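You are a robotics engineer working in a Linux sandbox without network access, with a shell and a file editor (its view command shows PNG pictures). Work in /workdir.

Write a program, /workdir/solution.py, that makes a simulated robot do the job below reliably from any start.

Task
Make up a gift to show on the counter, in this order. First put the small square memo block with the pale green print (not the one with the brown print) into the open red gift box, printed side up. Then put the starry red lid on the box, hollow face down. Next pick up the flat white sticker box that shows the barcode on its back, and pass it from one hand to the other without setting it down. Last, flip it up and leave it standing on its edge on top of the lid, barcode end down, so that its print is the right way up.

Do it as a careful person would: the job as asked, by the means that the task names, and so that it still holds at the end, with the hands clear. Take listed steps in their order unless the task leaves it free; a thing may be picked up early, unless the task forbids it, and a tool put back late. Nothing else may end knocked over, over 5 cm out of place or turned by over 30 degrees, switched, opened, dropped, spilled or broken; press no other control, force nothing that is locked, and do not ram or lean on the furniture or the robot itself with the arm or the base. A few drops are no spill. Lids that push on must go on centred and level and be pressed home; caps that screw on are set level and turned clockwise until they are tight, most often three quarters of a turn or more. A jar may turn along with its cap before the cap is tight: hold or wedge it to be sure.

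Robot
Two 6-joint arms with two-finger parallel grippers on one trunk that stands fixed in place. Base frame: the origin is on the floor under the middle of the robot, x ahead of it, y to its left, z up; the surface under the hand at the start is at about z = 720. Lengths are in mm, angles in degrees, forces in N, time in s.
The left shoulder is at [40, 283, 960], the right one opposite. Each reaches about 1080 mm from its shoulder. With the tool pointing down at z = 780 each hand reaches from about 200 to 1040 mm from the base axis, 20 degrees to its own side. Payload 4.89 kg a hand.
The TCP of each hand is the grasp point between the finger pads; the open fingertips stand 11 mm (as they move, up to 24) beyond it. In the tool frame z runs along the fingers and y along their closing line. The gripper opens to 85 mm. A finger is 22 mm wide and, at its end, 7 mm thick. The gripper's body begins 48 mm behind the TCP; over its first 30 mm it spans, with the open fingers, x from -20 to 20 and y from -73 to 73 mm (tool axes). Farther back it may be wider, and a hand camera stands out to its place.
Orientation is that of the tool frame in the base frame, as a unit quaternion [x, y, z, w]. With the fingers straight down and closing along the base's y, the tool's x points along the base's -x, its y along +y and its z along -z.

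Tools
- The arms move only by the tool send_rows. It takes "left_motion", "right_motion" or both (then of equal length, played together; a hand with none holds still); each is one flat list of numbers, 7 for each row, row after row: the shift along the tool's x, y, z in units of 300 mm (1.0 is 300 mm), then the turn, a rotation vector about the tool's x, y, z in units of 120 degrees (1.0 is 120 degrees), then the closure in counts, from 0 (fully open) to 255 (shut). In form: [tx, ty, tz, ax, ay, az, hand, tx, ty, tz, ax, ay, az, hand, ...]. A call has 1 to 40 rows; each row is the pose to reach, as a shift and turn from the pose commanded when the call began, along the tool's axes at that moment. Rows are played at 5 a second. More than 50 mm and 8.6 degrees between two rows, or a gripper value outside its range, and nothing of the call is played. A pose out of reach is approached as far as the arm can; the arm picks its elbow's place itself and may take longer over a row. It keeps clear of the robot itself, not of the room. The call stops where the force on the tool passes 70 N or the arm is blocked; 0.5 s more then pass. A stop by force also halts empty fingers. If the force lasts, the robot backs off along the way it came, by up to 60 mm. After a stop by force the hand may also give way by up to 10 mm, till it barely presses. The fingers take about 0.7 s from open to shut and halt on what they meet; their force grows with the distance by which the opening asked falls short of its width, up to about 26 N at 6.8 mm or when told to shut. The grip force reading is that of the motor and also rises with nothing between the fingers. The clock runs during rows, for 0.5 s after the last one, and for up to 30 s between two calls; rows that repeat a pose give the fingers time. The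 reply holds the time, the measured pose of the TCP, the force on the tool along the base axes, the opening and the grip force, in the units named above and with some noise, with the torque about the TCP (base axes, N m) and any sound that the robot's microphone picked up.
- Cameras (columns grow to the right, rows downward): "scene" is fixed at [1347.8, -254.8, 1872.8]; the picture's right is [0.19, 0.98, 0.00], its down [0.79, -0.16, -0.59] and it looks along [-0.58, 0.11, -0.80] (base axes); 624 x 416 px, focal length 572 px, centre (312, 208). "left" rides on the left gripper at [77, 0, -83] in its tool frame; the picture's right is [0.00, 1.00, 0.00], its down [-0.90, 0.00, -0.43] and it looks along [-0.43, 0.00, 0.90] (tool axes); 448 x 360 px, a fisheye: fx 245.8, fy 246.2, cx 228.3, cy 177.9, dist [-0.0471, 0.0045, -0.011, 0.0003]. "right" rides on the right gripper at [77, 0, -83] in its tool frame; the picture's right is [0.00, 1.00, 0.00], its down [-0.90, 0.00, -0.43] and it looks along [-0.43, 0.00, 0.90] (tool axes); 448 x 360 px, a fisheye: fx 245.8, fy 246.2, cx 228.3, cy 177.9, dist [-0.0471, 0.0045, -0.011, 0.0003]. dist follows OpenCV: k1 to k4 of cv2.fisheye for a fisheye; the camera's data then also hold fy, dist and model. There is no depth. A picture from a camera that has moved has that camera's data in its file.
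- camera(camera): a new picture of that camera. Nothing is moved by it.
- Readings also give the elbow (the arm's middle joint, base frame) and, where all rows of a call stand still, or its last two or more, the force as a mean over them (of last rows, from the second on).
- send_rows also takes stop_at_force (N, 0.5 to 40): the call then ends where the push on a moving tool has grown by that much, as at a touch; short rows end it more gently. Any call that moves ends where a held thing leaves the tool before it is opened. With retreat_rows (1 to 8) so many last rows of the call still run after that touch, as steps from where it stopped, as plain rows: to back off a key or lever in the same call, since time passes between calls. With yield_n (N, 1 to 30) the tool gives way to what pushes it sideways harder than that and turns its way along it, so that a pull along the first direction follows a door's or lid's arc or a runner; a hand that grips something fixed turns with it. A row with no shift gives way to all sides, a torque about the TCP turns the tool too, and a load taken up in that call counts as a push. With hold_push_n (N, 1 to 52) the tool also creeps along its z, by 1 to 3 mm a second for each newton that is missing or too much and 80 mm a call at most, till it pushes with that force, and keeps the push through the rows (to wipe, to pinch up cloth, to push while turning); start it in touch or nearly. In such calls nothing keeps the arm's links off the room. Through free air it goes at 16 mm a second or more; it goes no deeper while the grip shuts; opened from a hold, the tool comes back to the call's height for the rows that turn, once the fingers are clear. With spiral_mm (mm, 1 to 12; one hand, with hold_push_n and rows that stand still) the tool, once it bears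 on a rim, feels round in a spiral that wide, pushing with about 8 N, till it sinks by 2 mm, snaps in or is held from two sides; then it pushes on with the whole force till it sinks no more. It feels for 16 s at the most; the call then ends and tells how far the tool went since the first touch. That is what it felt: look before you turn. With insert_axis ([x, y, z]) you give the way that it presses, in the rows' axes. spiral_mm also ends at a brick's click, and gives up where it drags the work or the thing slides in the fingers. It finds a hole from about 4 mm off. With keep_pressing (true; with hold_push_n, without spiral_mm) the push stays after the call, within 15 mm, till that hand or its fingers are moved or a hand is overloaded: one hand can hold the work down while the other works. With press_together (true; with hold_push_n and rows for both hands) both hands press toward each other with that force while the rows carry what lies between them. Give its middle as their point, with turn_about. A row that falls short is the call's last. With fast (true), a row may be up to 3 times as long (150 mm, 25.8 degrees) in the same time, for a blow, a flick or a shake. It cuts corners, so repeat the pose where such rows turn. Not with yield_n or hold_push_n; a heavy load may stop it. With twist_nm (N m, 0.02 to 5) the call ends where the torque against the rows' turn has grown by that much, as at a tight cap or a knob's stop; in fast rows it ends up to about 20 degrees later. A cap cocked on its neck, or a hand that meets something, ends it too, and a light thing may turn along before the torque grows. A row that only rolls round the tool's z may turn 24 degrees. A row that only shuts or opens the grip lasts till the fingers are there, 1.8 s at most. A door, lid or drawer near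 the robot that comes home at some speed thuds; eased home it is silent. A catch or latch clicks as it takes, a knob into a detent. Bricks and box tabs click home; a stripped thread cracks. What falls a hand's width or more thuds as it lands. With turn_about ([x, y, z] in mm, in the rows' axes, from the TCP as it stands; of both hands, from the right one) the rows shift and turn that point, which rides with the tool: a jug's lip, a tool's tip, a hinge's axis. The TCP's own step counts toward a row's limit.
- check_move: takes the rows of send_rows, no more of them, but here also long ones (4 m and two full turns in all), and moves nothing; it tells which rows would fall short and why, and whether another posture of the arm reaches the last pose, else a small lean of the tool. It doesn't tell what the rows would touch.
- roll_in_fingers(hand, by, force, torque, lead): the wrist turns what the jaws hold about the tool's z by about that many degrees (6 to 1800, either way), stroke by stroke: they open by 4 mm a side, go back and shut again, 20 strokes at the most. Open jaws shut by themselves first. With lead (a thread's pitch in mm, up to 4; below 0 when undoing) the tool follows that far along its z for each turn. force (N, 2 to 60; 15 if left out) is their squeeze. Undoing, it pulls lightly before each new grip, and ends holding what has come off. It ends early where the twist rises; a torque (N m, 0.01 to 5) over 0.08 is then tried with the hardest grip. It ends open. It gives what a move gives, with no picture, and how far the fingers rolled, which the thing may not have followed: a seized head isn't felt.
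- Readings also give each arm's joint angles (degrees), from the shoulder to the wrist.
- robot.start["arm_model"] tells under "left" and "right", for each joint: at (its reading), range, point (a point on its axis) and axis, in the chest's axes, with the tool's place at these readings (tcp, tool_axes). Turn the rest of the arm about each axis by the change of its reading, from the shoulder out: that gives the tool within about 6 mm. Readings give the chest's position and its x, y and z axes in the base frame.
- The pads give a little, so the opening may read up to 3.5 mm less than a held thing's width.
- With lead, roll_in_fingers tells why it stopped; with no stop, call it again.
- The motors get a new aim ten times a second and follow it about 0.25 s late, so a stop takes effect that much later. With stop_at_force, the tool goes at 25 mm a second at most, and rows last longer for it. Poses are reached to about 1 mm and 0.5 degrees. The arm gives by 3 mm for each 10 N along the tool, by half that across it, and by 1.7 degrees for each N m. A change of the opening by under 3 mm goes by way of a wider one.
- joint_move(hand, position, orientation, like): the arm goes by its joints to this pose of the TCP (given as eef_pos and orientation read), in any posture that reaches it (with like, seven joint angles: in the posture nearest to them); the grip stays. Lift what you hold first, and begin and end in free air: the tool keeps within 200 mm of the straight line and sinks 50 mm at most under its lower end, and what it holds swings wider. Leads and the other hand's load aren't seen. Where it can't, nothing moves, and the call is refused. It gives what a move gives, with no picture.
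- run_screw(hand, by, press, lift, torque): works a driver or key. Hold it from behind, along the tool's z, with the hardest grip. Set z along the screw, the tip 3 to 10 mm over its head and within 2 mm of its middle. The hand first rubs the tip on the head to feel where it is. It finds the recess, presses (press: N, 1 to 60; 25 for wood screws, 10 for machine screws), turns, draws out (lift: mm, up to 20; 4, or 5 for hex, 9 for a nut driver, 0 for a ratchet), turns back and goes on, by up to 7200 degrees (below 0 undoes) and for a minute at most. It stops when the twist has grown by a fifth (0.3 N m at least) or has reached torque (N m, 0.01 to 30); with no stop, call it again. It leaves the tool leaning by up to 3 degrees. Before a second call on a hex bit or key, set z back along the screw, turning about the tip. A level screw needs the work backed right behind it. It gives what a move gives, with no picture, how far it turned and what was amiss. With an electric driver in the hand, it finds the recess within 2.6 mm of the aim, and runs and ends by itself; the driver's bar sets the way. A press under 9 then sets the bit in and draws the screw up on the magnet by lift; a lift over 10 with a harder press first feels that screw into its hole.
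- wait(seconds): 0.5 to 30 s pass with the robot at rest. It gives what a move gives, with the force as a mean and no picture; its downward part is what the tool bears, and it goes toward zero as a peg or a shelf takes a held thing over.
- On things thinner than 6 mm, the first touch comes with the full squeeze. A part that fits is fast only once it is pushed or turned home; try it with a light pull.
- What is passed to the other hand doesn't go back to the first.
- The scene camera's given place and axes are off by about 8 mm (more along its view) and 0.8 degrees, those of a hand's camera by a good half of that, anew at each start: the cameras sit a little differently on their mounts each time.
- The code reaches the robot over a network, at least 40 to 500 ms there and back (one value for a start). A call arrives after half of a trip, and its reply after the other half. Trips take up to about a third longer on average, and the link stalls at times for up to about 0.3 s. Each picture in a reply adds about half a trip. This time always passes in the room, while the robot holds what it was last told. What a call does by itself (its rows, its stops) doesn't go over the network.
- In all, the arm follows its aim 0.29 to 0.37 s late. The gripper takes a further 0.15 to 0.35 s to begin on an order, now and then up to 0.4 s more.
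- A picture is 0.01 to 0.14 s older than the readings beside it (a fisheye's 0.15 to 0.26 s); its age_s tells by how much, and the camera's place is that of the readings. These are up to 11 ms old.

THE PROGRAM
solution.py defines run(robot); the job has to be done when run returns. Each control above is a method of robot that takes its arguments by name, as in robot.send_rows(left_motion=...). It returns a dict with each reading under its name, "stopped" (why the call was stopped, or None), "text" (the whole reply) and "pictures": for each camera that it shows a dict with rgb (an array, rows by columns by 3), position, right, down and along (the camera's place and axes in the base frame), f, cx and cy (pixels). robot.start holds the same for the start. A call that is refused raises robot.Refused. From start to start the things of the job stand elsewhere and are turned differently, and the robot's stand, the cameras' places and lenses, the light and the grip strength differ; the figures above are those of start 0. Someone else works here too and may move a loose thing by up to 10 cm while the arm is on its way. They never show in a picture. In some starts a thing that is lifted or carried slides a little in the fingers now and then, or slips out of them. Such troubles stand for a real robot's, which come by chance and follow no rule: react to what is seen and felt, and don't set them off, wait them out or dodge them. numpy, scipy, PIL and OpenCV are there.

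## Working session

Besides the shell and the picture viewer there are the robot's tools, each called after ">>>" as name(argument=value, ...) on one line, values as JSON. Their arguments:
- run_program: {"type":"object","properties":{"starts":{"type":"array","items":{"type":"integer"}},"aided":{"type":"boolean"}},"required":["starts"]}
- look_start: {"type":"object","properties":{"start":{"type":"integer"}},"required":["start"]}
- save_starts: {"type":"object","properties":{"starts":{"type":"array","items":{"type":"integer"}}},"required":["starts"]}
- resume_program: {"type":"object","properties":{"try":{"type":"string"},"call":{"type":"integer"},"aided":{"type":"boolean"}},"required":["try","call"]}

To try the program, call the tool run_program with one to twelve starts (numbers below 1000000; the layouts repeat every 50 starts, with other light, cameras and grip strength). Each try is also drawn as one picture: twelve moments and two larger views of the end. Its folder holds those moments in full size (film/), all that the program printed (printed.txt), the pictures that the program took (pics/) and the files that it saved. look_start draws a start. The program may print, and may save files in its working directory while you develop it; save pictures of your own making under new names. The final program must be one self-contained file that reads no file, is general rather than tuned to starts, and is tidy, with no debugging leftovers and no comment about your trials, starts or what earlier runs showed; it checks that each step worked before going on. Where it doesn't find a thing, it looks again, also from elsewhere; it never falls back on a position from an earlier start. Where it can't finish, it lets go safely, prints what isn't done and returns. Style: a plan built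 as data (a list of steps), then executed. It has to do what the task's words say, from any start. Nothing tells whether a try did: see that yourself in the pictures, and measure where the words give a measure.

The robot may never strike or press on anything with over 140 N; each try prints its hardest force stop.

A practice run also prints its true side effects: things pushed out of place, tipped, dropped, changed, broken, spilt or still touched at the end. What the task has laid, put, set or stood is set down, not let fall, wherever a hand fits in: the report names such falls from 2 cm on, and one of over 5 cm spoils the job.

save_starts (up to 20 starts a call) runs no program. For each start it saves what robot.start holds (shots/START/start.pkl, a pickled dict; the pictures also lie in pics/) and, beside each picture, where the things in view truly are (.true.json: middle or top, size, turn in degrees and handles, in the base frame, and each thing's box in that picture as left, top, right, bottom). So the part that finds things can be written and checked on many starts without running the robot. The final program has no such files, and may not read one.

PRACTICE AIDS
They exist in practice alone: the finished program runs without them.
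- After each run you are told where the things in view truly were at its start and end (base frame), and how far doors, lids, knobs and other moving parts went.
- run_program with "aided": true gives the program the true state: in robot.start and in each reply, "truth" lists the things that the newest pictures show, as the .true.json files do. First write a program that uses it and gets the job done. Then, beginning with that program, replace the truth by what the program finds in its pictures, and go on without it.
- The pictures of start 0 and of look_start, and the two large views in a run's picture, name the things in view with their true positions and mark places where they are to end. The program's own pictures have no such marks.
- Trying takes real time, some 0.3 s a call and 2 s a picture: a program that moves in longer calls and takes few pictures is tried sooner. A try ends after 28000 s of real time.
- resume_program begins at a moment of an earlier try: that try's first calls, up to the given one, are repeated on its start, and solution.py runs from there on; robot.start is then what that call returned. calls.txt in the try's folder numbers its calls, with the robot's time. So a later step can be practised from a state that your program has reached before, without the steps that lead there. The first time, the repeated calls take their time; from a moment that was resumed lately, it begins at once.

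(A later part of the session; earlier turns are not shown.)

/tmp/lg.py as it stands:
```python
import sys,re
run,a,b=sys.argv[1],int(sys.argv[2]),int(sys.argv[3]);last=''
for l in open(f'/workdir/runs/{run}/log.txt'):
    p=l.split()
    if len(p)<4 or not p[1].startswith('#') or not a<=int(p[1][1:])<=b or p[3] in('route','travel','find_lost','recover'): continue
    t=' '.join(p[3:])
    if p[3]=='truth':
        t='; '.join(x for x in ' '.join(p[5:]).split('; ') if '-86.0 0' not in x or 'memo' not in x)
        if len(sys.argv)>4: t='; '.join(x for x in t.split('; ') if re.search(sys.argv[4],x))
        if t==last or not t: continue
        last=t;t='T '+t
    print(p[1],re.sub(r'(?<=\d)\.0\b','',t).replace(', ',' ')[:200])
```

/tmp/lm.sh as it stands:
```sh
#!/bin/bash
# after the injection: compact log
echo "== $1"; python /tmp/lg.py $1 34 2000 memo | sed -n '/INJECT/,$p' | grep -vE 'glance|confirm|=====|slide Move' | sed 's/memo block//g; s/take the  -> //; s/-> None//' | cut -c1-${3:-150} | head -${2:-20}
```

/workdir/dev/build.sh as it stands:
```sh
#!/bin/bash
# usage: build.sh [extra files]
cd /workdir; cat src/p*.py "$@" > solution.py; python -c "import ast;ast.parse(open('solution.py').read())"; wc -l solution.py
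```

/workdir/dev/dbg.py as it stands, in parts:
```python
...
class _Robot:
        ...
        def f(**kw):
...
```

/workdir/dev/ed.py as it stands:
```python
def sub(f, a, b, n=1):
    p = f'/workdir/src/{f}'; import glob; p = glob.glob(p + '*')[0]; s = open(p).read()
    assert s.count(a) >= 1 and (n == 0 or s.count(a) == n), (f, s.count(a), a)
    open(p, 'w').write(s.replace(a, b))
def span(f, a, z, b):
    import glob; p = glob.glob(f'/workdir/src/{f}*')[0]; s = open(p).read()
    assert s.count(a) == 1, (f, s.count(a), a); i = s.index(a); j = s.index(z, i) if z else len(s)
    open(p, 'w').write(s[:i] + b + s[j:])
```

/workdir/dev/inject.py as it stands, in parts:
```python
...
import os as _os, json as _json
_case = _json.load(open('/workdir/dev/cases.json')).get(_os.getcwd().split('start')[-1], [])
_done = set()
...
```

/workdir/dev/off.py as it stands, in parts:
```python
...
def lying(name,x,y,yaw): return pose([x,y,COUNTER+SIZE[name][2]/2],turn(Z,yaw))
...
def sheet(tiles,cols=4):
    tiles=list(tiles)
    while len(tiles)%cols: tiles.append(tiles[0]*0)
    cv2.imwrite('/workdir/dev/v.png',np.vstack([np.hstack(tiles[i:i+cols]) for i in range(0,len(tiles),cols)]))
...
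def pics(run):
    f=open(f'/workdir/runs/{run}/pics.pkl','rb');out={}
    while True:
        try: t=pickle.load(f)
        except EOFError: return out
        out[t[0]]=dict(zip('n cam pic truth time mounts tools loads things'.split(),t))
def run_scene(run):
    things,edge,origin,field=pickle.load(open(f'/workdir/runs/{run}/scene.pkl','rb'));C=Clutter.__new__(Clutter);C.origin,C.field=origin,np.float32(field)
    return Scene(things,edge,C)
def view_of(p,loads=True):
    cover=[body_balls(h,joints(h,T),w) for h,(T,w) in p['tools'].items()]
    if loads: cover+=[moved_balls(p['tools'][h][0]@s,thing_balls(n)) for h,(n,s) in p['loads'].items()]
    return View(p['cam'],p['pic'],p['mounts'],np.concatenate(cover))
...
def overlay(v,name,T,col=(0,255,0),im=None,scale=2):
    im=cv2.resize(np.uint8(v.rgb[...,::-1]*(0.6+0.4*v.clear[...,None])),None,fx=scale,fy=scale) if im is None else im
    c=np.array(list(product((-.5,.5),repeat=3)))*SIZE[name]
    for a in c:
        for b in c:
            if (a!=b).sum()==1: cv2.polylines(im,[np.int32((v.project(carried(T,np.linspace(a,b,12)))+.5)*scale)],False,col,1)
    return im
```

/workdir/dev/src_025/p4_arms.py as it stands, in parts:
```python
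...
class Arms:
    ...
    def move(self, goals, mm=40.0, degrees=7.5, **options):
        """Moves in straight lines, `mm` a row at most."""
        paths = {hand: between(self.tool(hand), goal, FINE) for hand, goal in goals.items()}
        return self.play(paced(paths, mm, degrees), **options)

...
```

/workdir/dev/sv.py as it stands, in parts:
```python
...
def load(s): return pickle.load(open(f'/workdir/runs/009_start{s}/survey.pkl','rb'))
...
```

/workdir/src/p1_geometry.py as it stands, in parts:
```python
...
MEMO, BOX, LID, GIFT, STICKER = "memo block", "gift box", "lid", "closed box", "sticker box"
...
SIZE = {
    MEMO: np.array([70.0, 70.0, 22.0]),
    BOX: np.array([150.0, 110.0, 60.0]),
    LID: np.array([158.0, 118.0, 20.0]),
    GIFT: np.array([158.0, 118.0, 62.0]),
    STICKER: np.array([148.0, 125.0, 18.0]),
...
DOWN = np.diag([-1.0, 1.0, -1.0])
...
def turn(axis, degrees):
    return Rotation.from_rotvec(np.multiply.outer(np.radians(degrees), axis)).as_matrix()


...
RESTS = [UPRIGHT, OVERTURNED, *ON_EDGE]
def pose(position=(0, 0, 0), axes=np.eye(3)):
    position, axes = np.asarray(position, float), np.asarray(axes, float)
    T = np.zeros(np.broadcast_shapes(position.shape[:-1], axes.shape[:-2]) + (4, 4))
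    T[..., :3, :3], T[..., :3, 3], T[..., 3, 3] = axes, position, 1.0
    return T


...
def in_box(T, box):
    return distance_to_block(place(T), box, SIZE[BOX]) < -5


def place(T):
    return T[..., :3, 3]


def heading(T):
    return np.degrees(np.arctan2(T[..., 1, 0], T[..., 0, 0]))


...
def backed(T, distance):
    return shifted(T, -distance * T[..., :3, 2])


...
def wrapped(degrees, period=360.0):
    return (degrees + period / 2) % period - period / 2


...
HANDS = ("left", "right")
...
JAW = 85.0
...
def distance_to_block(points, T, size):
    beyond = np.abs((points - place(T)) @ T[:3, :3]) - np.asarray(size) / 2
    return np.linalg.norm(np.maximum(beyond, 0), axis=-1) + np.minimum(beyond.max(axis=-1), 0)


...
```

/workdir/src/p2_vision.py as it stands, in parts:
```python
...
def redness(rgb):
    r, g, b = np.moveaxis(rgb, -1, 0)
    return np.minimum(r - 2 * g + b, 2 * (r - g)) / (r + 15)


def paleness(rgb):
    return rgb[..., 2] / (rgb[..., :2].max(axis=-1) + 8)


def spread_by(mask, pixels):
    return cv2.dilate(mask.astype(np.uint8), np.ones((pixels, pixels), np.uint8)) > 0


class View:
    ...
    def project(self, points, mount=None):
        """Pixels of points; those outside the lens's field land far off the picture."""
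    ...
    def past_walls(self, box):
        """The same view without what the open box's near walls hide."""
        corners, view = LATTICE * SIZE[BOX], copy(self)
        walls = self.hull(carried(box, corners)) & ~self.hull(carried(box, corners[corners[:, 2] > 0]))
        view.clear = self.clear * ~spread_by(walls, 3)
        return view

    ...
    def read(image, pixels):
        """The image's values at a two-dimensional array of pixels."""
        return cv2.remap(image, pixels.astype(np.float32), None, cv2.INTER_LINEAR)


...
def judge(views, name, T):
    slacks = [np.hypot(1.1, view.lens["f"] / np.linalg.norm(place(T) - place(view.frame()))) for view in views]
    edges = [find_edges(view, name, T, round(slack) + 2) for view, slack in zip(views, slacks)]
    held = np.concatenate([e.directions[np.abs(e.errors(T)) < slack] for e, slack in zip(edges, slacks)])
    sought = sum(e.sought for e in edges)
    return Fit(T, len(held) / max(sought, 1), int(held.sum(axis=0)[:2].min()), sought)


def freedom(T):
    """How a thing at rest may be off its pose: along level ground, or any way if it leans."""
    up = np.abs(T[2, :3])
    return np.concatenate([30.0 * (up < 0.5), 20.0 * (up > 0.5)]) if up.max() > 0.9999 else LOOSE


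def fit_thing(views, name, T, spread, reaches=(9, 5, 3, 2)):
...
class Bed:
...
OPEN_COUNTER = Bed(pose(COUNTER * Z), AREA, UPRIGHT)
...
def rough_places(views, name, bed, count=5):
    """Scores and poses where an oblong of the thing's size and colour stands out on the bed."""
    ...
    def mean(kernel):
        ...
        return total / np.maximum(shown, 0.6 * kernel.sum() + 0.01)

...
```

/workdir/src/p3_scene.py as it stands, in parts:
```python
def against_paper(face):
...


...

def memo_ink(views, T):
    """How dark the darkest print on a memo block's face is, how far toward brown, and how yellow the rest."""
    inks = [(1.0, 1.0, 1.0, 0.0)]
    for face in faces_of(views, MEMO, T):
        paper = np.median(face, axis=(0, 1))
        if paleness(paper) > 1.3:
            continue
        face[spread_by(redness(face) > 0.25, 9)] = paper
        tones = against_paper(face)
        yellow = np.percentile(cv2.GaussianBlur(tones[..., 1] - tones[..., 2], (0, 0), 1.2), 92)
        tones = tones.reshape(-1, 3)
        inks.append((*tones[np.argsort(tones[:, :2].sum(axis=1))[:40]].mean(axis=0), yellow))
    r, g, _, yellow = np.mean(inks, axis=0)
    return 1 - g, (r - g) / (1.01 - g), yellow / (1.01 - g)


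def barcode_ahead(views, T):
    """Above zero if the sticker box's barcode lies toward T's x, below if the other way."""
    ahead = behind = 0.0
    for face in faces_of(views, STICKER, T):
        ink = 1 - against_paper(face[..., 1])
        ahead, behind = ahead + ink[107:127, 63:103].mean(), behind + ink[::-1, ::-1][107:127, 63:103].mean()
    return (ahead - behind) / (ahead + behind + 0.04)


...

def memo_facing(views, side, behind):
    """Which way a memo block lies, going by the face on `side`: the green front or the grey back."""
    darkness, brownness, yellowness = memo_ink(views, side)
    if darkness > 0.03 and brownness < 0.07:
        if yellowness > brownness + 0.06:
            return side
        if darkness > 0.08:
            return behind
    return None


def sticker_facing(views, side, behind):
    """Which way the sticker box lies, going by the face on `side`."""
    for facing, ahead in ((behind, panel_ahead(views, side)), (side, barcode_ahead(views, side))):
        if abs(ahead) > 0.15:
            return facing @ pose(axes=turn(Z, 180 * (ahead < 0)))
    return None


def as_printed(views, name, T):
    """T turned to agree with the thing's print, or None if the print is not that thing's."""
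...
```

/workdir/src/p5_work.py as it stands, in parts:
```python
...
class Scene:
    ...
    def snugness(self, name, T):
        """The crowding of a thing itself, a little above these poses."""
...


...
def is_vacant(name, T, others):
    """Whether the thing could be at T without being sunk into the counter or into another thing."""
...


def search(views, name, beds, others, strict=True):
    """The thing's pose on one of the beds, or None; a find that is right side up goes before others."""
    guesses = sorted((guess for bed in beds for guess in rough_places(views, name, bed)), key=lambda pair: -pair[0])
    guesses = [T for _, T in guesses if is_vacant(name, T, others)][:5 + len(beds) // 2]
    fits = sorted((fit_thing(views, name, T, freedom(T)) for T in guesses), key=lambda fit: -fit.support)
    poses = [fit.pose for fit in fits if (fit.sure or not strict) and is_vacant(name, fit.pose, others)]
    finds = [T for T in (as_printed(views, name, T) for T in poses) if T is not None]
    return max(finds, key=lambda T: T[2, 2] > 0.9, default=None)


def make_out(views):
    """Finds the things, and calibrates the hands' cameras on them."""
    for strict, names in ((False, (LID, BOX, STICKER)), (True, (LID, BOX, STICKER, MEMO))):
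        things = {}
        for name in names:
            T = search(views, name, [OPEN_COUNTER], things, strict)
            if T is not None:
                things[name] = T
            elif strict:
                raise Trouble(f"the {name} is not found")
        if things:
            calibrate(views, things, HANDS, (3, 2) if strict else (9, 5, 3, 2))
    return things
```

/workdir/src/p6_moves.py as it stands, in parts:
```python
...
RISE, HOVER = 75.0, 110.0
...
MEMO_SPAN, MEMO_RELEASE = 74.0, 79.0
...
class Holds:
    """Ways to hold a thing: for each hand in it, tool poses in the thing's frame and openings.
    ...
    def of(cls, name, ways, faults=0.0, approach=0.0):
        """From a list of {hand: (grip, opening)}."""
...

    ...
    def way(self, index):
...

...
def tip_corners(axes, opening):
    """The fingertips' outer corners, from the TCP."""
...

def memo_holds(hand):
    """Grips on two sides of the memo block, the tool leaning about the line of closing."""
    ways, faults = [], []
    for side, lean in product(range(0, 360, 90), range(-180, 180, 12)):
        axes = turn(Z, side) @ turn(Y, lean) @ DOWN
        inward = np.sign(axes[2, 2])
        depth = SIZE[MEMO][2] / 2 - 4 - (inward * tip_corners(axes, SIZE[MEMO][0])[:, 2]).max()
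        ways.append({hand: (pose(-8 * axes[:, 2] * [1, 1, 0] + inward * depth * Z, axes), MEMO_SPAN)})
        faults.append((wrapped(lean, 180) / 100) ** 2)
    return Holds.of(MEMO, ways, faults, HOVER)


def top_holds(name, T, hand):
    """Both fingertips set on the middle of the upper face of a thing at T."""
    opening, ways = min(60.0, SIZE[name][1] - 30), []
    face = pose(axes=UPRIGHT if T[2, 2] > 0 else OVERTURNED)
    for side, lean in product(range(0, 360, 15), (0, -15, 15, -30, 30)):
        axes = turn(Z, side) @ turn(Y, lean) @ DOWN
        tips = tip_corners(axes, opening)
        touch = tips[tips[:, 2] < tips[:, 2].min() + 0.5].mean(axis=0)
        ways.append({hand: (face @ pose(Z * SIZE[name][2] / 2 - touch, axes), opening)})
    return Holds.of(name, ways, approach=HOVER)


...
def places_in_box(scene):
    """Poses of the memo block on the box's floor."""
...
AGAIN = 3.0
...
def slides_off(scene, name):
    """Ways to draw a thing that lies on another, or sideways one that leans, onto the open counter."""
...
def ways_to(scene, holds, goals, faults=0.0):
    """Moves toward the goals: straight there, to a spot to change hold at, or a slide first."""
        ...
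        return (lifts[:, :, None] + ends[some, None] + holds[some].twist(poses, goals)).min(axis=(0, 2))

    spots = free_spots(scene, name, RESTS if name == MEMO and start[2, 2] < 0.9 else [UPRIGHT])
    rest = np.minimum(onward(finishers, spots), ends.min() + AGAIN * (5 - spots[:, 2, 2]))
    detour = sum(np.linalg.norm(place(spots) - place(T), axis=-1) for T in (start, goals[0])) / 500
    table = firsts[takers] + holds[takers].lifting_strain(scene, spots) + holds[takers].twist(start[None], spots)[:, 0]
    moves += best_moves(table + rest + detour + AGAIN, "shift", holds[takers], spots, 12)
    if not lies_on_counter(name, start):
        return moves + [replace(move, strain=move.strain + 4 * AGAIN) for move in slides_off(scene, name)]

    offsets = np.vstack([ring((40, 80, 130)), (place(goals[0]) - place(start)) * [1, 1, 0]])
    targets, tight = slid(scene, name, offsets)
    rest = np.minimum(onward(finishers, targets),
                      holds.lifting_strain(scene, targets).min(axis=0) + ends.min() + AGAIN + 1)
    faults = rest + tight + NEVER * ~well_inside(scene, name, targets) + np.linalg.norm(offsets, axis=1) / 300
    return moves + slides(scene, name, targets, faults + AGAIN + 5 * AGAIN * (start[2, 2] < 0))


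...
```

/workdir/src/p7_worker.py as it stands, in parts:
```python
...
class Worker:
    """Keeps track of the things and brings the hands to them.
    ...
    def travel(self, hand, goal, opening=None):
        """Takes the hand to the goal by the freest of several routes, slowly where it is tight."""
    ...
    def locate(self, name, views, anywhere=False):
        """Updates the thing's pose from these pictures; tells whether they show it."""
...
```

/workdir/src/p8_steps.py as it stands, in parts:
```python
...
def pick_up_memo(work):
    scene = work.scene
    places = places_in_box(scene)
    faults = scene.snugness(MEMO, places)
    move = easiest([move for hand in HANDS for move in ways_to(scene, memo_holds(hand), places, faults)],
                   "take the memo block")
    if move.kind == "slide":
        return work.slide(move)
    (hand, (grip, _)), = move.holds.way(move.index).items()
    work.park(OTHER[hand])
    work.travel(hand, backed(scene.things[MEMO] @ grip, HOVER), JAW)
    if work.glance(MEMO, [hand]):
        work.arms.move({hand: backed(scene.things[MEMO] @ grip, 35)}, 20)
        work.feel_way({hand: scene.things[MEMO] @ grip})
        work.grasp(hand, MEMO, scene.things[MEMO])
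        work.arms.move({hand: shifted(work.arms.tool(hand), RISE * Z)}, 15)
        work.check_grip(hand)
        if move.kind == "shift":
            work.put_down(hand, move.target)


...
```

View /workdir/dev/v.png

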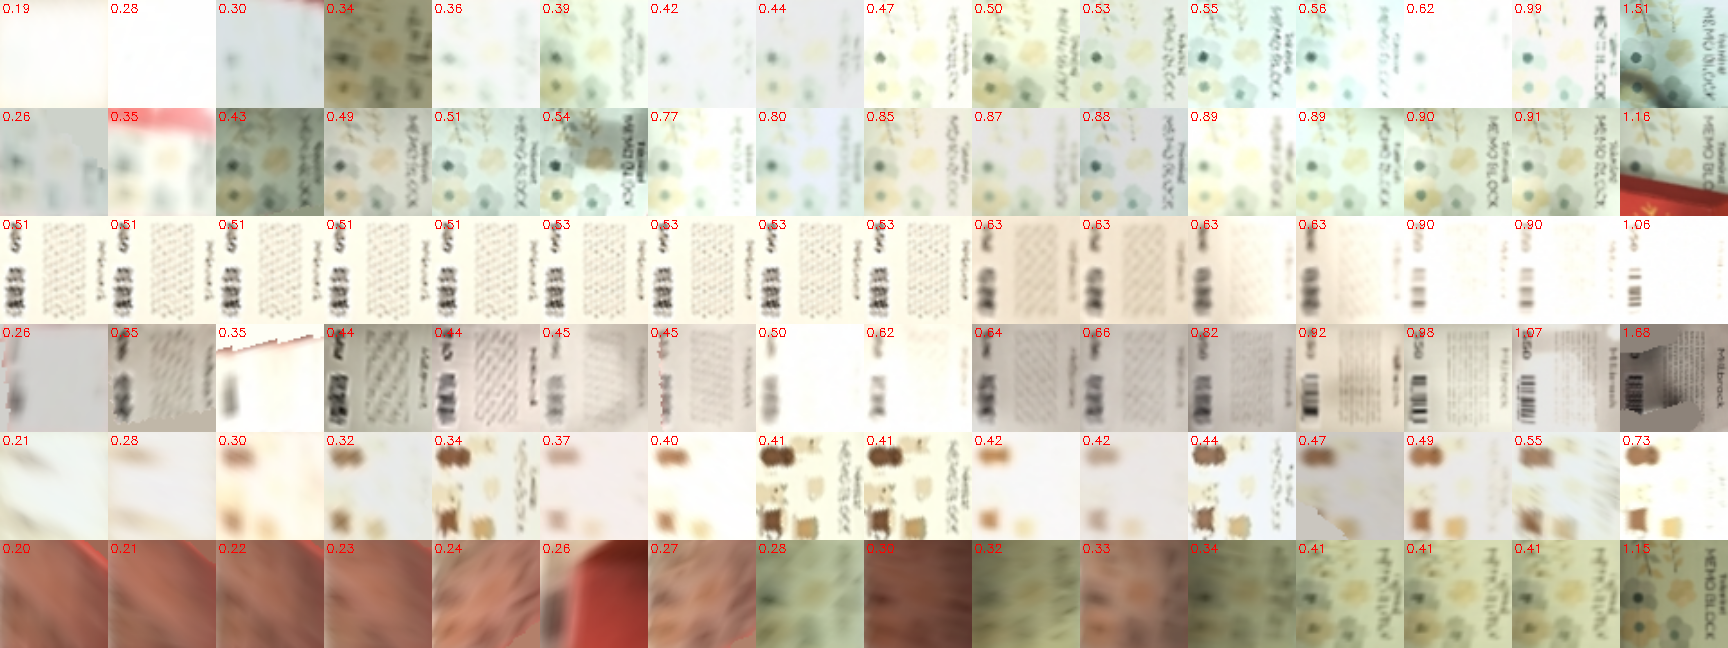

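```bash
cd /workdir; export OMP_NUM_THREADS=1 OPENBLAS_NUM_THREADS=1; cat > /tmp/t15.py <<'E'
exec(open('/workdir/dev/off.py').read())
np.set_printoptions(suppress=True,linewidth=200,precision=2)
D=pickle.load(open('/tmp/memofaces2.pkl','rb'))
def ink(face):
    face=face.copy();face[spread_by(redness(face) > 0.25, 9)] = np.median(face, axis=(0, 1));return 1-against_paper(face[...,1])
M={lab:np.mean([(lambda i:i/(i.std()+1e-3))(ink(d[6])) for d in D if d[3]==lab and d[5]>.4],0) for lab in ('green','back','brown')}
cv2.imwrite('dev/v.png',cv2.resize(np.uint8(255-np.clip(np.hstack(list(M.values()))*60,0,255)),None,fx=5,fy=5,interpolation=0))
print(M['back'].mean(0).round(1));print(M['back'][:,6:14].mean(1).round(1))
B=np.zeros((60,60),np.float32);B[28:55,5:14]=1;B[2:17,5:13]=.6;B=cv2.GaussianBlur(B,(0,0),2)
def corr(face):
    i=cv2.GaussianBlur(ink(face),(0,0),1.5)
    return max(np.corrcoef(np.rot90(i,k).ravel()+1e-6*np.arange(3600)/3600,B.ravel())[0,1] for k in range(4))
for lab in ('green','back','brown'):
  for lo,hi in ((0,.4),(.4,9)):
    c=np.array([corr(d[6]) for d in D if d[3]==lab and lo<d[5]<=hi]);print(lab,lo,len(c),np.percentile(c,[0,1,5,25,50,75,95,99,100]))
E
python /tmp/t15.py
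```

```text
[0.6 0.5 0.6 1.  1.3 1.8 2.3 2.6 2.6 2.5 2.1 1.6 0.9 0.4 0.2 0.2 0.2 0.2 0.2 0.2 0.2 0.1 0.2 0.3 0.5 0.5 0.4 0.5 0.5 0.4 0.5 0.6 0.4 0.5 0.5 0.4 0.5 0.4 0.4 0.5 0.5 0.4 0.5 0.5 0.4 0.5 0.5 0.2 0.1
 0.1 0.2 0.2 0.2 0.4 0.8 1.1 1.1 0.8 0.5 0.4]
[0.5 0.5 0.6 1.  1.9 2.3 2.2 2.  1.6 1.6 2.1 2.  2.  1.9 1.8 2.1 2.  1.9 1.9 1.2 0.5 0.3 0.3 0.3 0.3 0.2 0.2 0.4 1.6 3.3 3.4 2.6 2.6 3.  3.  2.5 1.7 1.6 2.2 3.2 3.7 3.5 3.5 3.2 2.7 2.8 3.2 4.1 4.3
 3.9 2.9 1.9 1.4 1.5 1.6 0.9 0.3 0.1 0.2 0.4]
green 0 526 [-0.    0.03  0.19  0.33  0.4   0.47  0.54  0.59  0.65]
green 0.4 1237 [0.12 0.23 0.28 0.33 0.37 0.43 0.54 0.63 0.7 ]
back 0 38 [0.13 0.18 0.57 0.8  0.8  0.84 0.9  0.91 0.91]
back 0.4 195 [0.08 0.25 0.41 0.75 0.81 0.85 0.88 0.91 0.92]
brown 0 167 [0.2  0.24 0.31 0.42 0.46 0.48 0.51 0.53 0.55]
brown 0.4 250 [0.2  0.38 0.44 0.48 0.49 0.51 0.53 0.55 0.56]
```

View /workdir/dev/v.png

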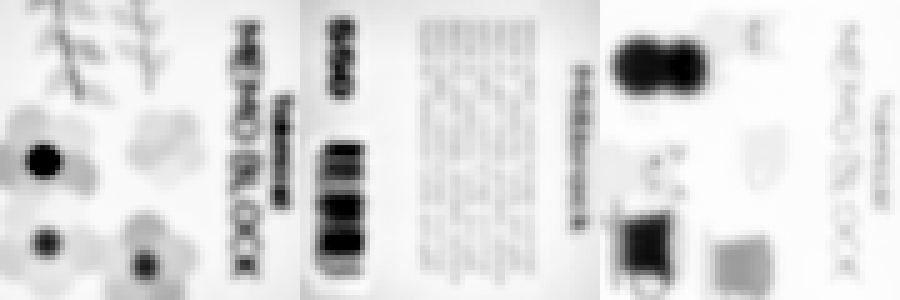

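```bash
cd /workdir; export OMP_NUM_THREADS=1 OPENBLAS_NUM_THREADS=1; python - <<'E'
exec(open('/workdir/dev/ed.py').read())
span('p3','def memo_ink','def barcode_ahead','''def memo_ink(views, T):
    """For each good picture of a memo block's face, its tones against the paper."""
    inks = []
    for face in faces_of(views, MEMO, T):
        paper = np.median(face, axis=(0, 1))
        if 0.5 < paleness(paper) < 1.3:
            face[spread_by(redness(face) > 0.25, 9)] = paper
            inks.append(against_paper(face))
    return inks


def likeness(inks, marks):
    """How well the print agrees with dark marks (top, bottom, left, right, weight), whichever way it is turned."""
    model = np.zeros(inks[0].shape[:2], np.float32)
    for top, bottom, left, right, weight in marks:
        model[top:bottom, left:right] = weight
    model, ink = (cv2.GaussianBlur(image, (0, 0), 2) for image in (model, 1 - np.mean(inks, axis=0)[..., 1]))
    return max(cv2.matchTemplate(np.rot90(ink, k).copy(), model, cv2.TM_CCOEFF_NORMED).item() for k in range(4))


''')
span('p3','def memo_facing','def sticker_facing','''def memo_facing(views, side, behind):
    """Which way the green memo block lies, going by the face on `side`: its front or its back."""
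    inks = memo_ink(views, side)
    if not inks:
        return None
    front, back = likeness(inks, FLOWERS), likeness(inks, BARCODE)
    if back > max(front, 0.62):
        return behind
    pixels = [ink.reshape(-1, 3) for ink in inks]
    r, g, _ = np.mean([tones[np.argsort(tones[:, :2].sum(axis=1))[:40]] for tones in pixels], axis=(0, 1))
    greenish = g < 0.96 and r - g < 0.07 * (1.01 - g)
    return side if greenish and front > max(back - 0.05, 0.25) else None


''')
s=open('/workdir/src/p3_scene.py').read()
s='''

# The dark marks on the green memo block's front and on its back.
FLOWERS = [(29, 36, 5, 12, 1.2), (46, 52, 6, 12, 0.8), (50, 56, 26, 32, 0.9), (4, 56, 46, 52, 0.45),
           (19, 42, 54, 59, 0.7), (2, 18, 10, 16, 0.3)]
BARCODE = [(28, 55, 4, 13, 1.0), (4, 20, 5, 11, 0.9), (13, 46, 55, 58, 0.4), (4, 55, 24, 47, 0.12)]
'''+s
open('/workdir/src/p3_scene.py','w').write(s)
E
head -12 src/p3_scene.py; cat > /tmp/t15.py <<'E'
exec(open('/workdir/dev/off.py').read())
np.set_printoptions(suppress=True,linewidth=200,precision=2)
import collections
D=pickle.load(open('/tmp/memofaces2.pkl','rb'))
faces_of=lambda v,n,T:[f.copy() for f in v]
for lab in ('green','back','brown','edge'):
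  for lo,hi in ((0,.4),(.4,.7),(.7,9)):
    L=[d for d in D if d[3]==lab and lo<d[5]<=hi]
    if not L: continue
    I=[memo_ink([d[6]],0) for d in L];c=np.array([[likeness(i,FLOWERS),likeness(i,BARCODE)] for i in I if i]+[[0,0]]*(not any(I)))
    print(lab,lo,dict(collections.Counter(memo_facing([d[6]],'F','B') for d in L)),'front',np.percentile(c[:,0],[0,1,5,50,99]),'back',np.percentile(c[:,1],[1,5,50,99,100]))
bad=[d for d in D if (memo_facing([d[6]],'F','B')!={'green':'F','back':'B','brown':None}.get(d[3]) and d[3]!='edge' and (d[5]>.5 or memo_facing([d[6]],'F','B')))];print(len(bad))
sheet([cv2.putText(cv2.resize(np.uint8(d[6][...,::-1]),None,fx=1.8,fy=1.8),f'{d[3]}{d[5]:.1f}{str(memo_facing([d[6]],"F","B"))[0]}',(2,12),0,.4,(0,0,255)) for d in bad[:64]],16)
E
python /tmp/t15.py
```

```text
# The dark marks on the green memo block's front and on its back.
FLOWERS = [(29, 36, 5, 12, 1.2), (46, 52, 6, 12, 0.8), (50, 56, 26, 32, 0.9), (4, 56, 46, 52, 0.45),
           (19, 42, 54, 59, 0.7), (2, 18, 10, 16, 0.3)]
BARCODE = [(28, 55, 4, 13, 1.0), (4, 20, 5, 11, 0.9), (13, 46, 55, 58, 0.4), (4, 55, 24, 47, 0.12)]


def against_paper(face):
    return face / np.maximum(cv2.morphologyEx(face, cv2.MORPH_CLOSE, np.ones((25, 25), np.uint8)), 1)


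green 0 {'F': 426, None: 100} front [0.04 0.07 0.21 0.71 0.93] back [0.03 0.17 0.39 0.57 0.59]
green 0.4 {'F': 838, None: 12} front [0.2  0.45 0.56 0.83 0.94] back [0.25 0.29 0.38 0.58 0.61]
green 0.7 {'F': 384, None: 3} front [0.26 0.37 0.55 0.8  0.93] back [0.23 0.26 0.38 0.62 0.68]
back 0 {'B': 36, None: 2} front [0.18 0.19 0.29 0.34 0.39] back [0.18 0.62 0.9  0.94 0.94]
back 0.4 {'B': 125, None: 3} front [0.16 0.2  0.28 0.36 0.47] back [0.54 0.71 0.9  0.96 0.97]
back 0.7 {'B': 56, None: 9, 'F': 2} front [0.21 0.22 0.27 0.36 0.47] back [0.21 0.39 0.88 0.95 0.95]
brown 0 {None: 165, 'F': 2} front [-0.01  0.08  0.13  0.17  0.31] back [0.15 0.26 0.43 0.51 0.53]
brown 0.4 {None: 248, 'F': 1} front [0.15 0.16 0.17 0.21 0.39] back [0.32 0.39 0.48 0.52 0.53]
brown 0.7 {None: 1} front [0.2 0.2 0.2 0.2 0.2] back [0.47 0.47 0.47 0.47 0.47]
edge 0 {None: 29, 'B': 3, 'F': 18} front [0.11 0.12 0.23 0.49 0.72] back [0.17 0.24 0.36 0.81 0.89]
edge 0.4 {'F': 9, None: 1} front [0.69 0.69 0.69 0.7  0.74] back [0.43 0.43 0.48 0.49 0.49]
edge 0.7 {'F': 3, 'B': 1} front [0.41 0.42 0.45 0.76 0.87] back [0.33 0.34 0.4  0.84 0.86]
21
```

View /workdir/dev/v.png

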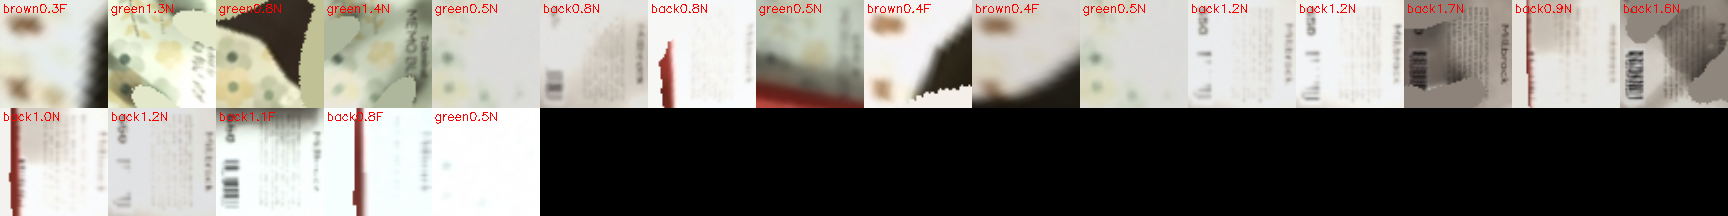

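```bash
cd /workdir; export OMP_NUM_THREADS=1 OPENBLAS_NUM_THREADS=1; python - <<'E'
exec(open('/workdir/dev/ed.py').read())
sub('p3','front > max(back - 0.05, 0.25)','front > max(back + 0.05, 0.4)')
sub('p3','''
# The dark marks''','''# ----------------------------------------------------------------------- reading prints

# The dark marks''') if 0 else None
span('p6','def memo_holds','def top_holds','''def memo_holds(hand):
    """Grips on two sides of the memo block, at its middle or its edge, the tool leaning about the line of closing."""
    ways, faults = [], []
    for side, lean, short in product(range(0, 360, 90), range(-180, 180, 12), (8, 30)):
        axes, slant = turn(Z, side) @ turn(Y, lean) @ DOWN, abs(wrapped(lean, 180))
        inward = np.sign(axes[2, 2])
        depth = SIZE[MEMO][2] / 2 - 4 - (inward * tip_corners(axes, SIZE[MEMO][0])[:, 2]).max()
        if short == 8 or slant > 45:
            ways.append({hand: (pose(-short * axes[:, 2] * [1, 1, 0] + inward * depth * Z, axes), MEMO_SPAN)})
            faults.append((slant / 100) ** 2 + (short - 8) / 40)
    return Holds.of(MEMO, ways, faults, HOVER)


''')
sub('p8','''    work.travel(hand, backed(scene.things[MEMO] @ grip, HOVER), JAW)
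''','''    opening = MEMO_SPAN + 3 if in_box(scene.things[MEMO], scene.things[BOX], 25) else JAW
    work.travel(hand, backed(scene.things[MEMO] @ grip, HOVER), opening)
''') if 0 else None
sub('p8','''    work.travel(hand, backed(scene.things[MEMO] @ grip, HOVER), JAW)
''','''    opening = MEMO_SPAN + 3 if in_box(scene.things[MEMO], scene.things[BOX]) else JAW
    work.travel(hand, backed(scene.things[MEMO] @ grip, HOVER), opening)
''')
E
tail -3 src/p2_vision.py; for r in 112 117 115 119; do /tmp/lm.sh 026_start$r 200 130 | grep -E '==|locate.*True|T ' | uniq -f1 | head -7; done
```

```text
            face[~shown] = np.median(face[shown], axis=0)
            faces.append((shown.mean() ** 4 * view.lens["f"] ** 2 * eye[2] / np.linalg.norm(eye) ** 3, face))
    return [face for _, face in sorted(faces, key=lambda pair: -pair[0])[:3]]
== 026_start112
#44 !! INJECT [memorim,0,28,0]
#57 T  [903 61 759] -104 126
#67 locate  [left,right,scene] -> True [[1068 -73.4 731] h179.8 z[0 0 1]]
== 026_start117
#44 !! INJECT [memorim,72,0,0]
#56 T  [794 -20 759] 105 90
#66 locate  [left,right,scene] -> True [[1069.5 -123.2 731] h-0.1 z[0 0 1]]
#66 locate  [left,right,scene] -> True [[1069.4 -123.1 731] h-0.1 z[0 0 1]]
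#411 locate  [left,right,scene,left,right,left] -> True [[793.9 -19.1 759] h15 z[-0.97 -0.24 -0]]
== 026_start115
#88 !! INJECT [memorim,0,72,0]
#99 T  [693 161 741] 64 163
#109 locate  [left,right,scene] -> True [[692.3 160.2 731] h155.8 z[0 0 -1]]
#109 locate  [left,right,scene] -> True [[690.8 161.2 731] h155 z[0 0 -1]]
#167 locate  [left,right,scene,left,right,left] -> True [[1027.2 -69.6 731] h0.3 z[-0 0 1]]
#173 locate  [right] -> True [[1114.6 -9.8 731] h0.4 z[0 -0 -1]]
== 026_start119
#59 !! INJECT [memorim,60,45,0]
#70 T  [759 52 791] -39 0
#114 locate  [left,right,scene,left,right,left] -> True [[759.2 51.3 791] h-129.1 z[0 -0 1]]
#119 locate  [left] -> True [[758.2 52.1 791] h-129.2 z[0 -0 1]]
#128 T  [832 62 821] -130 1
#129 locate gift box [left] -> True [[832.2 64.3 750] h149.3 z[0 0 1]]
```

```bash
cd /workdir; export OMP_NUM_THREADS=1 OPENBLAS_NUM_THREADS=1; cat > /tmp/t13.py <<'E'
exec(open('/workdir/dev/off.py').read())
np.set_printoptions(suppress=True,linewidth=200,precision=2)
class R: start={}
def loc(run,ks,M=None,lost=True,anywhere=False):
    P=pics(run);W=Worker(R);W.scene=run_scene(run);k0=min(k for k in P if k>=ks[0]);W.scene.things=dict(P[k0]['things'])
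    if M is not None: W.scene.things[MEMO]=M
    if lost: W.lost.add(MEMO)
    V=[view_of(P[k]) for k in P if ks[0]<=k<=ks[1]];t=time.time()
    ok=W.locate(MEMO,V,anywhere);T=W.scene.things[MEMO];print(run,ks,len(V),anywhere,ok,place(T),T[:3,2],heading(T).round(1),round(judge([v.past_walls(W.scene.things[BOX]) for v in V],MEMO,T).support,2),round(time.time()-t),flush=True)
    return W,V
if __name__=='__main__':
  if sys.argv[1]=='a':
    loc('026_start112',(57,67));loc('026_start112',(57,67),anywhere=True)
    loc('026_start117',(56,66));loc('026_start117',(56,66),anywhere=True)
    loc('026_start113',(55,65));loc('026_start114',(101,145),anywhere=True)
  else:
    loc('026_start115',(99,109));loc('026_start115',(120,167),anywhere=True)
    P=pics('026_start117');print([k for k in P if k<130]);loc('026_start117',(78,125),anywhere=True)
E
python /tmp/t13.py a > /tmp/a.txt & python /tmp/t13.py b > /tmp/b.txt; wait; cat /tmp/a.txt /tmp/b.txt
```

```text
026_start112 (57, 67) 3 False False [884.37  13.65 731.  ] [0. 0. 1.] 161.6 0.03 1
026_start112 (57, 67) 3 True True [903.87  59.91 758.88] [ 0.19  0.79 -0.58] 76.8 0.96 23
026_start117 (56, 66) 3 False False [809.67 -17.62 731.  ] [0. 0. 1.] -72.0 0.15 0
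026_start117 (56, 66) 3 True False [809.67 -17.62 731.  ] [0. 0. 1.] -72.0 0.15 24
026_start113 (55, 65) 3 False True [808.98  87.09 735.  ] [ 0. -0. -1.] 85.8 0.99 0
026_start114 (101, 145) 22 True False [900.35 -66.61 731.  ] [0. 0. 1.] 57.5 0.04 48
026_start115 (99, 109) 3 False True [692.25 160.2  731.  ] [ 0.  0. -1.] 155.8 0.63 0
026_start115 (120, 167) 22 True True [691.72 161.38 740.8 ] [-0.25  0.12 -0.96] 64.7 0.78 48
[4, 5, 6, 9, 10, 11, 14, 15, 16, 19, 20, 21, 24, 25, 26, 29, 30, 31, 34, 38, 39, 56, 62, 66, 70, 71, 79, 85, 89, 93, 94, 95, 98, 99, 100, 103, 104, 105, 108, 109, 110, 113, 114, 115, 118, 119, 120, 123, 127]
026_start117 (78, 125) 22 True False [1069.44 -123.14  731.  ] [0. 0. 1.] -0.1 0.37 50
```

```bash
cd /workdir; export OMP_NUM_THREADS=1 OPENBLAS_NUM_THREADS=1; python - <<'E'
exec(open('/workdir/dev/ed.py').read())
sub('p5','''    return max(finds, key=lambda T: T[2, 2] > 0.9, default=None)
''','''    if name == MEMO and BOX in others:
        # The box may hide the print of a block that stands on edge in it or beside it.
        finds += [T for T in poses if abs(T[2, 2]) < 0.7 and distance_to_block(place(T), others[BOX], SIZE[BOX]) < 50]
    return max(finds, key=lambda T: T[2, 2] > 0.9, default=None)
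''')
E
cat > /tmp/t16.py <<'E'
exec(open('/tmp/t13.py').read().split("if __name__")[0])
def plan(W):
    S=W.scene;places=places_in_box(S);f=S.snugness(MEMO,places);t=time.time()
    ms=sorted([m for h in HANDS for m in ways_to(S,memo_holds(h),places,f)],key=lambda m:m.strain)
    for m in ms[:2]: print('   ',round(m.strain,1),m.kind,{h:(place(g),(S.things[MEMO]@g)[:3,2]) for h,(g,o) in m.holds.way(m.index).items()},m.target[:3,2],round(time.time()-t),flush=True)
if sys.argv[1]=='a':
    plan(loc('026_start112',(57,67),anywhere=True)[0]);plan(loc('026_start114',(101,145),anywhere=True)[0])
else:
    plan(loc('026_start117',(78,125),lying(MEMO,809,-17,0),anywhere=True)[0]);plan(loc('026_start115',(120,167),anywhere=True)[0])
E
python /tmp/t16.py a > /tmp/a.txt & python /tmp/t16.py b > /tmp/b.txt; wait; cat /tmp/a.txt /tmp/b.txt; /tmp/lm.sh 026_start115 16 170
```

```text
026_start112 (57, 67) 3 True True [903.87  59.91 758.88] [ 0.19  0.79 -0.58] 76.8 0.96 24
    19.4 slide {'left': (array([  1.51,  -0.87, -36.01]), array([ 0.35,  0.38, -0.86]))} [ 0.19  0.79 -0.58] 7
    19.4 slide {'right': (array([  1.51,  -0.87, -36.01]), array([ 0.35,  0.38, -0.86]))} [ 0.19  0.79 -0.58] 7
026_start114 (101, 145) 22 True False [900.35 -66.61 731.  ] [0. 0. 1.] 57.5 0.04 50
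    1.0 put {'right': (array([ 0.  ,  3.25, 12.4 ]), array([ 0.34, -0.22, -0.91]))} [0. 0. 1.] 2
    1.0 put {'right': (array([ 0.  ,  3.25, 12.4 ]), array([ 0.34, -0.22, -0.91]))} [0. 0. 1.] 2
026_start117 (78, 125) 22 True False [809. -17. 731.] [0. 0. 1.] 0.0 0.05 51
    0.4 put {'left': (array([0.  , 0.  , 9.34]), array([ 0.,  0., -1.]))} [0. 0. 1.] 2
    0.4 put {'left': (array([0.  , 0.  , 9.34]), array([ 0.,  0., -1.]))} [0. 0. 1.] 2
026_start115 (120, 167) 22 True True [691.72 161.38 740.8 ] [-0.25  0.12 -0.96] 64.7 0.78 45
    5.1 shift {'right': (array([ -5.95,  -0.  , -12.11]), array([ 0.15,  0.75, -0.64]))} [ 0.29 -0.96  0.  ] 7
    5.1 shift {'left': (array([ -0.  ,  -5.95, -12.11]), array([ 0.48, -0.22, -0.85]))} [-0.39  0.92  0.  ] 7
== 026_start115
#88 !! INJECT [memorim,0,72,0]
#99 T  [693 161 741] 64 163
#109 locate  [left,right,scene] -> True [[692.3 160.2 731] h155.8 z[0 0 -1]]
#109 locate  [left,right,scene] -> True [[690.8 161.2 731] h155 z[0 0 -1]]
#109 easiest Move(5.19,shift,,{'right': ('[[5.9 -0 -12.1] h180 z[-0.74 0 0.67]]' 74)},[[584.5 110.9 755] h112.6 z[0.38 -0.92 0]])
#115 locate  [right] -> False [[690.8 161.2 731] h155 z[0 0 -1]]
#115 locate  [right,scene] -> False [[690.8 161.2 731] h155 z[0 0 -1]]
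#115 locate  [right,scene] -> False [[690.8 161.2 731] h155 z[0 0 -1]]
#133 locate  [left,right,scene] -> False [[690.8 161.2 731] h155 z[0 0 -1]]
#133 locate  [left,right,scene] -> False [[690.8 161.2 731] h155 z[0 0 -1]]
#167 locate  [left,right,scene,left,right,left] -> True [[1027.2 -69.6 731] h0.3 z[-0 0 1]]
#167 easiest Move(20.49,put,,{'right': ('[[-4.7 0 12.7] h180 z[0.59 0 -0.81]]' 74)},[[813.4 107.8 735] h-15.5 z[0 0 1]])
#173 locate  [right] -> True [[1114.6 -9.8 731] h0.4 z[0 -0 -1]]
#173 locate  [right,scene] -> False [[1114.6 -9.8 731] h0.4 z[0 -0 -1]]
#173 !! easiest [Move(140.42,put,,{'left': ('[[0 0 9.3] h180 z[0 0 -1]]' 74)},[[820.1 106 735] h-5.5 z[0 0 1]]),Move(140.42,put,,{'left': ('[[0 0 9.3] h-90 z[0 0 -1]]' 74
#175 !! easiest [Move(140.42,put,,{'left': ('[[0 0 9.3] h180 z[0 0 -1]]' 74)},[[820.1 106 735] h-5.5 z[0 0 1]]),Move(140.42,put,,{'left': ('[[0 0 9.3] h-90 z[0 0 -1]]' 74
```

```bash
cd /workdir; export OMP_NUM_THREADS=1 OPENBLAS_NUM_THREADS=1; cat > /tmp/t17.py <<'E'
exec(open('/tmp/t13.py').read().split("if __name__")[0])
tiles=[]
for run,ks,T in (('026_start114',(101,145),pose([889,-81,755],turn(Z,-31)@turn(X,90))),('026_start117',(78,125),pose([794,-20,759],turn(Z,105)@turn(X,90)))):
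    P=pics(run);V=[view_of(P[k]) for k in P if ks[0]<=k<=ks[1] and P[k]['cam']!='scene'];th=P[min(k for k in P if k>=ks[0])]['things'];others={n:t for n,t in th.items() if n!=MEMO}
    for W in (V,[v.past_walls(th[BOX]) for v in V]):
        f=fit_thing(W,MEMO,T,freedom(T));print(run,f.support,f.firmness,f.sought,place(f.pose),is_vacant(MEMO,f.pose,others),as_printed(W,MEMO,f.pose) is not None,[round(judge([v],MEMO,f.pose).support,1) for v in W])
        for r in RESTS[2:4]: print([(round(s,2),place(g).round().tolist()) for s,g in rough_places(W,MEMO,replace(OPEN_COUNTER,rest=r))])
    for v in V[:8]:
        c=v.project(place(T)[None])[0];im=overlay(v,MEMO,f.pose,scale=2);tiles.append(cv2.getRectSubPix(im,(200,200),tuple(map(float,np.clip(c*2,0,900)))))
sheet(tiles,8)
E
python /tmp/t17.py
```

```text
026_start114 0.7401812688821753 209 662 [888.5  -81.16 755.  ] True True [0.6, 0.9, 0.8, 0.9, 0.3, 1.0, 0.7, 0.8, 0.7, 0.7, 0.5, 1.0, 0.7, 0.9]
[(np.float32(0.77), [888.0, -80.0, 755.0]), (np.float32(0.57), [904.0, -464.0, 755.0]), (np.float32(0.54), [1188.0, -692.0, 755.0]), (np.float32(0.4), [1192.0, -184.0, 755.0]), (np.float32(0.36), [1192.0, -236.0, 755.0])]
[(np.float32(0.77), [888.0, -80.0, 755.0]), (np.float32(0.57), [904.0, -464.0, 755.0]), (np.float32(0.54), [1188.0, -692.0, 755.0]), (np.float32(0.4), [1192.0, -184.0, 755.0]), (np.float32(0.36), [1192.0, -236.0, 755.0])]
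026_start114 0.6717948717948717 114 390 [888.39 -80.9  755.  ] True False [0.4, 1.0, 0.8, 1.0, 0.3, 0.8, 0.6, 0.9, 0.9, 0.6, 0.6, 0.9, 0.6, 0.8]
[(np.float32(0.75), [888.0, -80.0, 755.0]), (np.float32(0.57), [904.0, -464.0, 755.0]), (np.float32(0.54), [1188.0, -692.0, 755.0]), (np.float32(0.4), [1192.0, -184.0, 755.0]), (np.float32(0.36), [1192.0, -236.0, 755.0])]
[(np.float32(0.75), [888.0, -80.0, 755.0]), (np.float32(0.57), [904.0, -464.0, 755.0]), (np.float32(0.54), [1188.0, -692.0, 755.0]), (np.float32(0.4), [1192.0, -184.0, 755.0]), (np.float32(0.36), [1192.0, -236.0, 755.0])]
026_start117 0.7223113964686998 197 623 [793.17 -19.61 759.  ] True False [0.0, 0.6, 0.7, 1.0, 0.6, 0.7, 0.6, 0.9, 0.7, 0.8, 0.6, 0.7, 0.6, 0.9]
[(np.float32(0.84), [792.0, -20.0, 755.0]), (np.float32(0.64), [856.0, -412.0, 755.0]), (np.float32(0.34), [1136.0, -700.0, 755.0]), (np.float32(0.3), [1132.0, -156.0, 755.0]), (np.float32(0.3), [1136.0, 556.0, 755.0])]
[(np.float32(0.84), [792.0, -20.0, 755.0]), (np.float32(0.64), [856.0, -412.0, 755.0]), (np.float32(0.34), [1136.0, -700.0, 755.0]), (np.float32(0.3), [1132.0, -156.0, 755.0]), (np.float32(0.3), [1136.0, 556.0, 755.0])]
026_start117 0.8766816143497758 163 446 [793.11 -19.65 759.  ] True False [0.0, 0.9, 0.9, 1.0, 1.0, 0.9, 0.6, 0.9, 0.7, 0.8, 0.9, 0.9, 0.9, 1.0]
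[(np.float32(0.84), [792.0, -20.0, 755.0]), (np.float32(0.64), [856.0, -412.0, 755.0]), (np.float32(0.34), [1136.0, -700.0, 755.0]), (np.float32(0.3), [1132.0, -156.0, 755.0]), (np.float32(0.3), [1136.0, 556.0, 755.0])]
[(np.float32(0.84), [792.0, -20.0, 755.0]), (np.float32(0.64), [856.0, -412.0, 755.0]), (np.float32(0.34), [1136.0, -700.0, 755.0]), (np.float32(0.3), [1132.0, -156.0, 755.0]), (np.float32(0.3), [1136.0, 556.0, 755.0])]
```

View /workdir/dev/v.png

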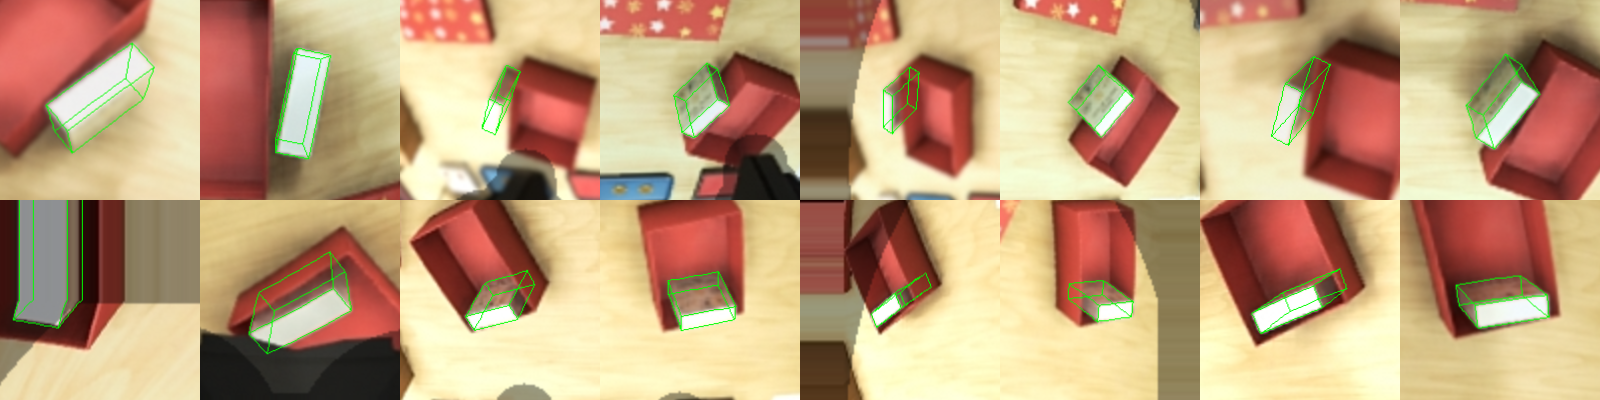

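```bash
cd /workdir; export OMP_NUM_THREADS=1 OPENBLAS_NUM_THREADS=1; python - <<'E'
exec(open('/workdir/dev/ed.py').read())
span('p5','def search(','def make_out','''def stands_by_box(name, fit, others):
    """Whether this is the memo block on edge in the box or beside it, where the walls may hide its print."""
    return (name == MEMO and BOX in others and fit.support > 0.6 and abs(fit.pose[2, 2]) < 0.7
            and distance_to_block(place(fit.pose), others[BOX], SIZE[BOX]) < 50)


def search(views, name, beds, others, strict=True):
    """The thing's pose on one of the beds, or None; a find that is right side up goes before others."""
    guesses = sorted((guess for bed in beds for guess in rough_places(views, name, bed)), key=lambda pair: -pair[0])
    guesses = [T for _, T in guesses if is_vacant(name, T, others)][:5 + len(beds) // 2]
    finds = []
    for fit in sorted((fit_thing(views, name, T, freedom(T)) for T in guesses), key=lambda fit: -fit.support):
        hidden = stands_by_box(name, fit, others)
        if (fit.sure or hidden or not strict) and is_vacant(name, fit.pose, others):
            T = as_printed(views, name, fit.pose)
            if T is not None or hidden:
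                finds.append(fit.pose if T is None else T)
    return max(finds, key=lambda T: T[2, 2] > 0.9, default=None)


''')
sub('p6','''        return moves + [replace(move, strain=move.strain + 4 * AGAIN) for move in slides_off(scene, name)]
''','''        last_resort = AGAIN * (4 if start[2, 2] > 0.7 else 8)
        return moves + [replace(move, strain=move.strain + last_resort) for move in slides_off(scene, name)]
''')
import json
c=json.load(open('/workdir/dev/cases.json'))
c['122']=[['memorim',0,0,0],['only']];c['123']=[['memorim',0,10,0],['only']]
json.dump(c,open('/workdir/dev/cases.json','w'))
E
python /tmp/t16.py a > /tmp/a.txt & python /tmp/t16.py b > /tmp/b.txt; wait; cat /tmp/a.txt /tmp/b.txt; dev/build.sh dev/dbg.py dev/inject.py
```

```text
026_start112 (57, 67) 3 True True [903.87  59.91 758.88] [ 0.19  0.79 -0.58] 76.8 0.96 25
    21.2 shift {'right': (array([  3.25,  -0.  , -12.4 ]), array([ 0.12,  0.49, -0.86]))} [0.11 0.99 0.  ] 7
    31.4 slide {'left': (array([  1.51,  -0.87, -36.01]), array([ 0.35,  0.38, -0.86]))} [ 0.19  0.79 -0.58] 7
026_start114 (101, 145) 22 True True [888.3  -81.07 755.  ] [-0.52 -0.86 -0.  ] 148.9 0.63 47
    1.6 put {'right': (array([-0.  , -4.7 , 12.68]), array([ 0.42,  0.69, -0.59]))} [0. 0. 1.] 4
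    1.6 put {'right': (array([-0.  , -4.7 , 12.68]), array([ 0.42,  0.69, -0.59]))} [0. 0. 1.] 4
026_start117 (78, 125) 22 True False [809. -17. 731.] [0. 0. 1.] 0.0 0.05 50
    0.4 put {'left': (array([0.  , 0.  , 9.34]), array([ 0.,  0., -1.]))} [0. 0. 1.] 2
    0.4 put {'left': (array([0.  , 0.  , 9.34]), array([ 0.,  0., -1.]))} [0. 0. 1.] 2
026_start115 (120, 167) 22 True True [691.72 161.38 740.8 ] [-0.25  0.12 -0.96] 64.7 0.78 49
    5.1 shift {'right': (array([ -5.95,  -0.  , -12.11]), array([ 0.15,  0.75, -0.64]))} [ 0.29 -0.96  0.  ] 9
    5.1 shift {'left': (array([ -0.  ,  -5.95, -12.11]), array([ 0.48, -0.22, -0.85]))} [-0.39  0.92  0.  ] 9
2375 solution.py
```

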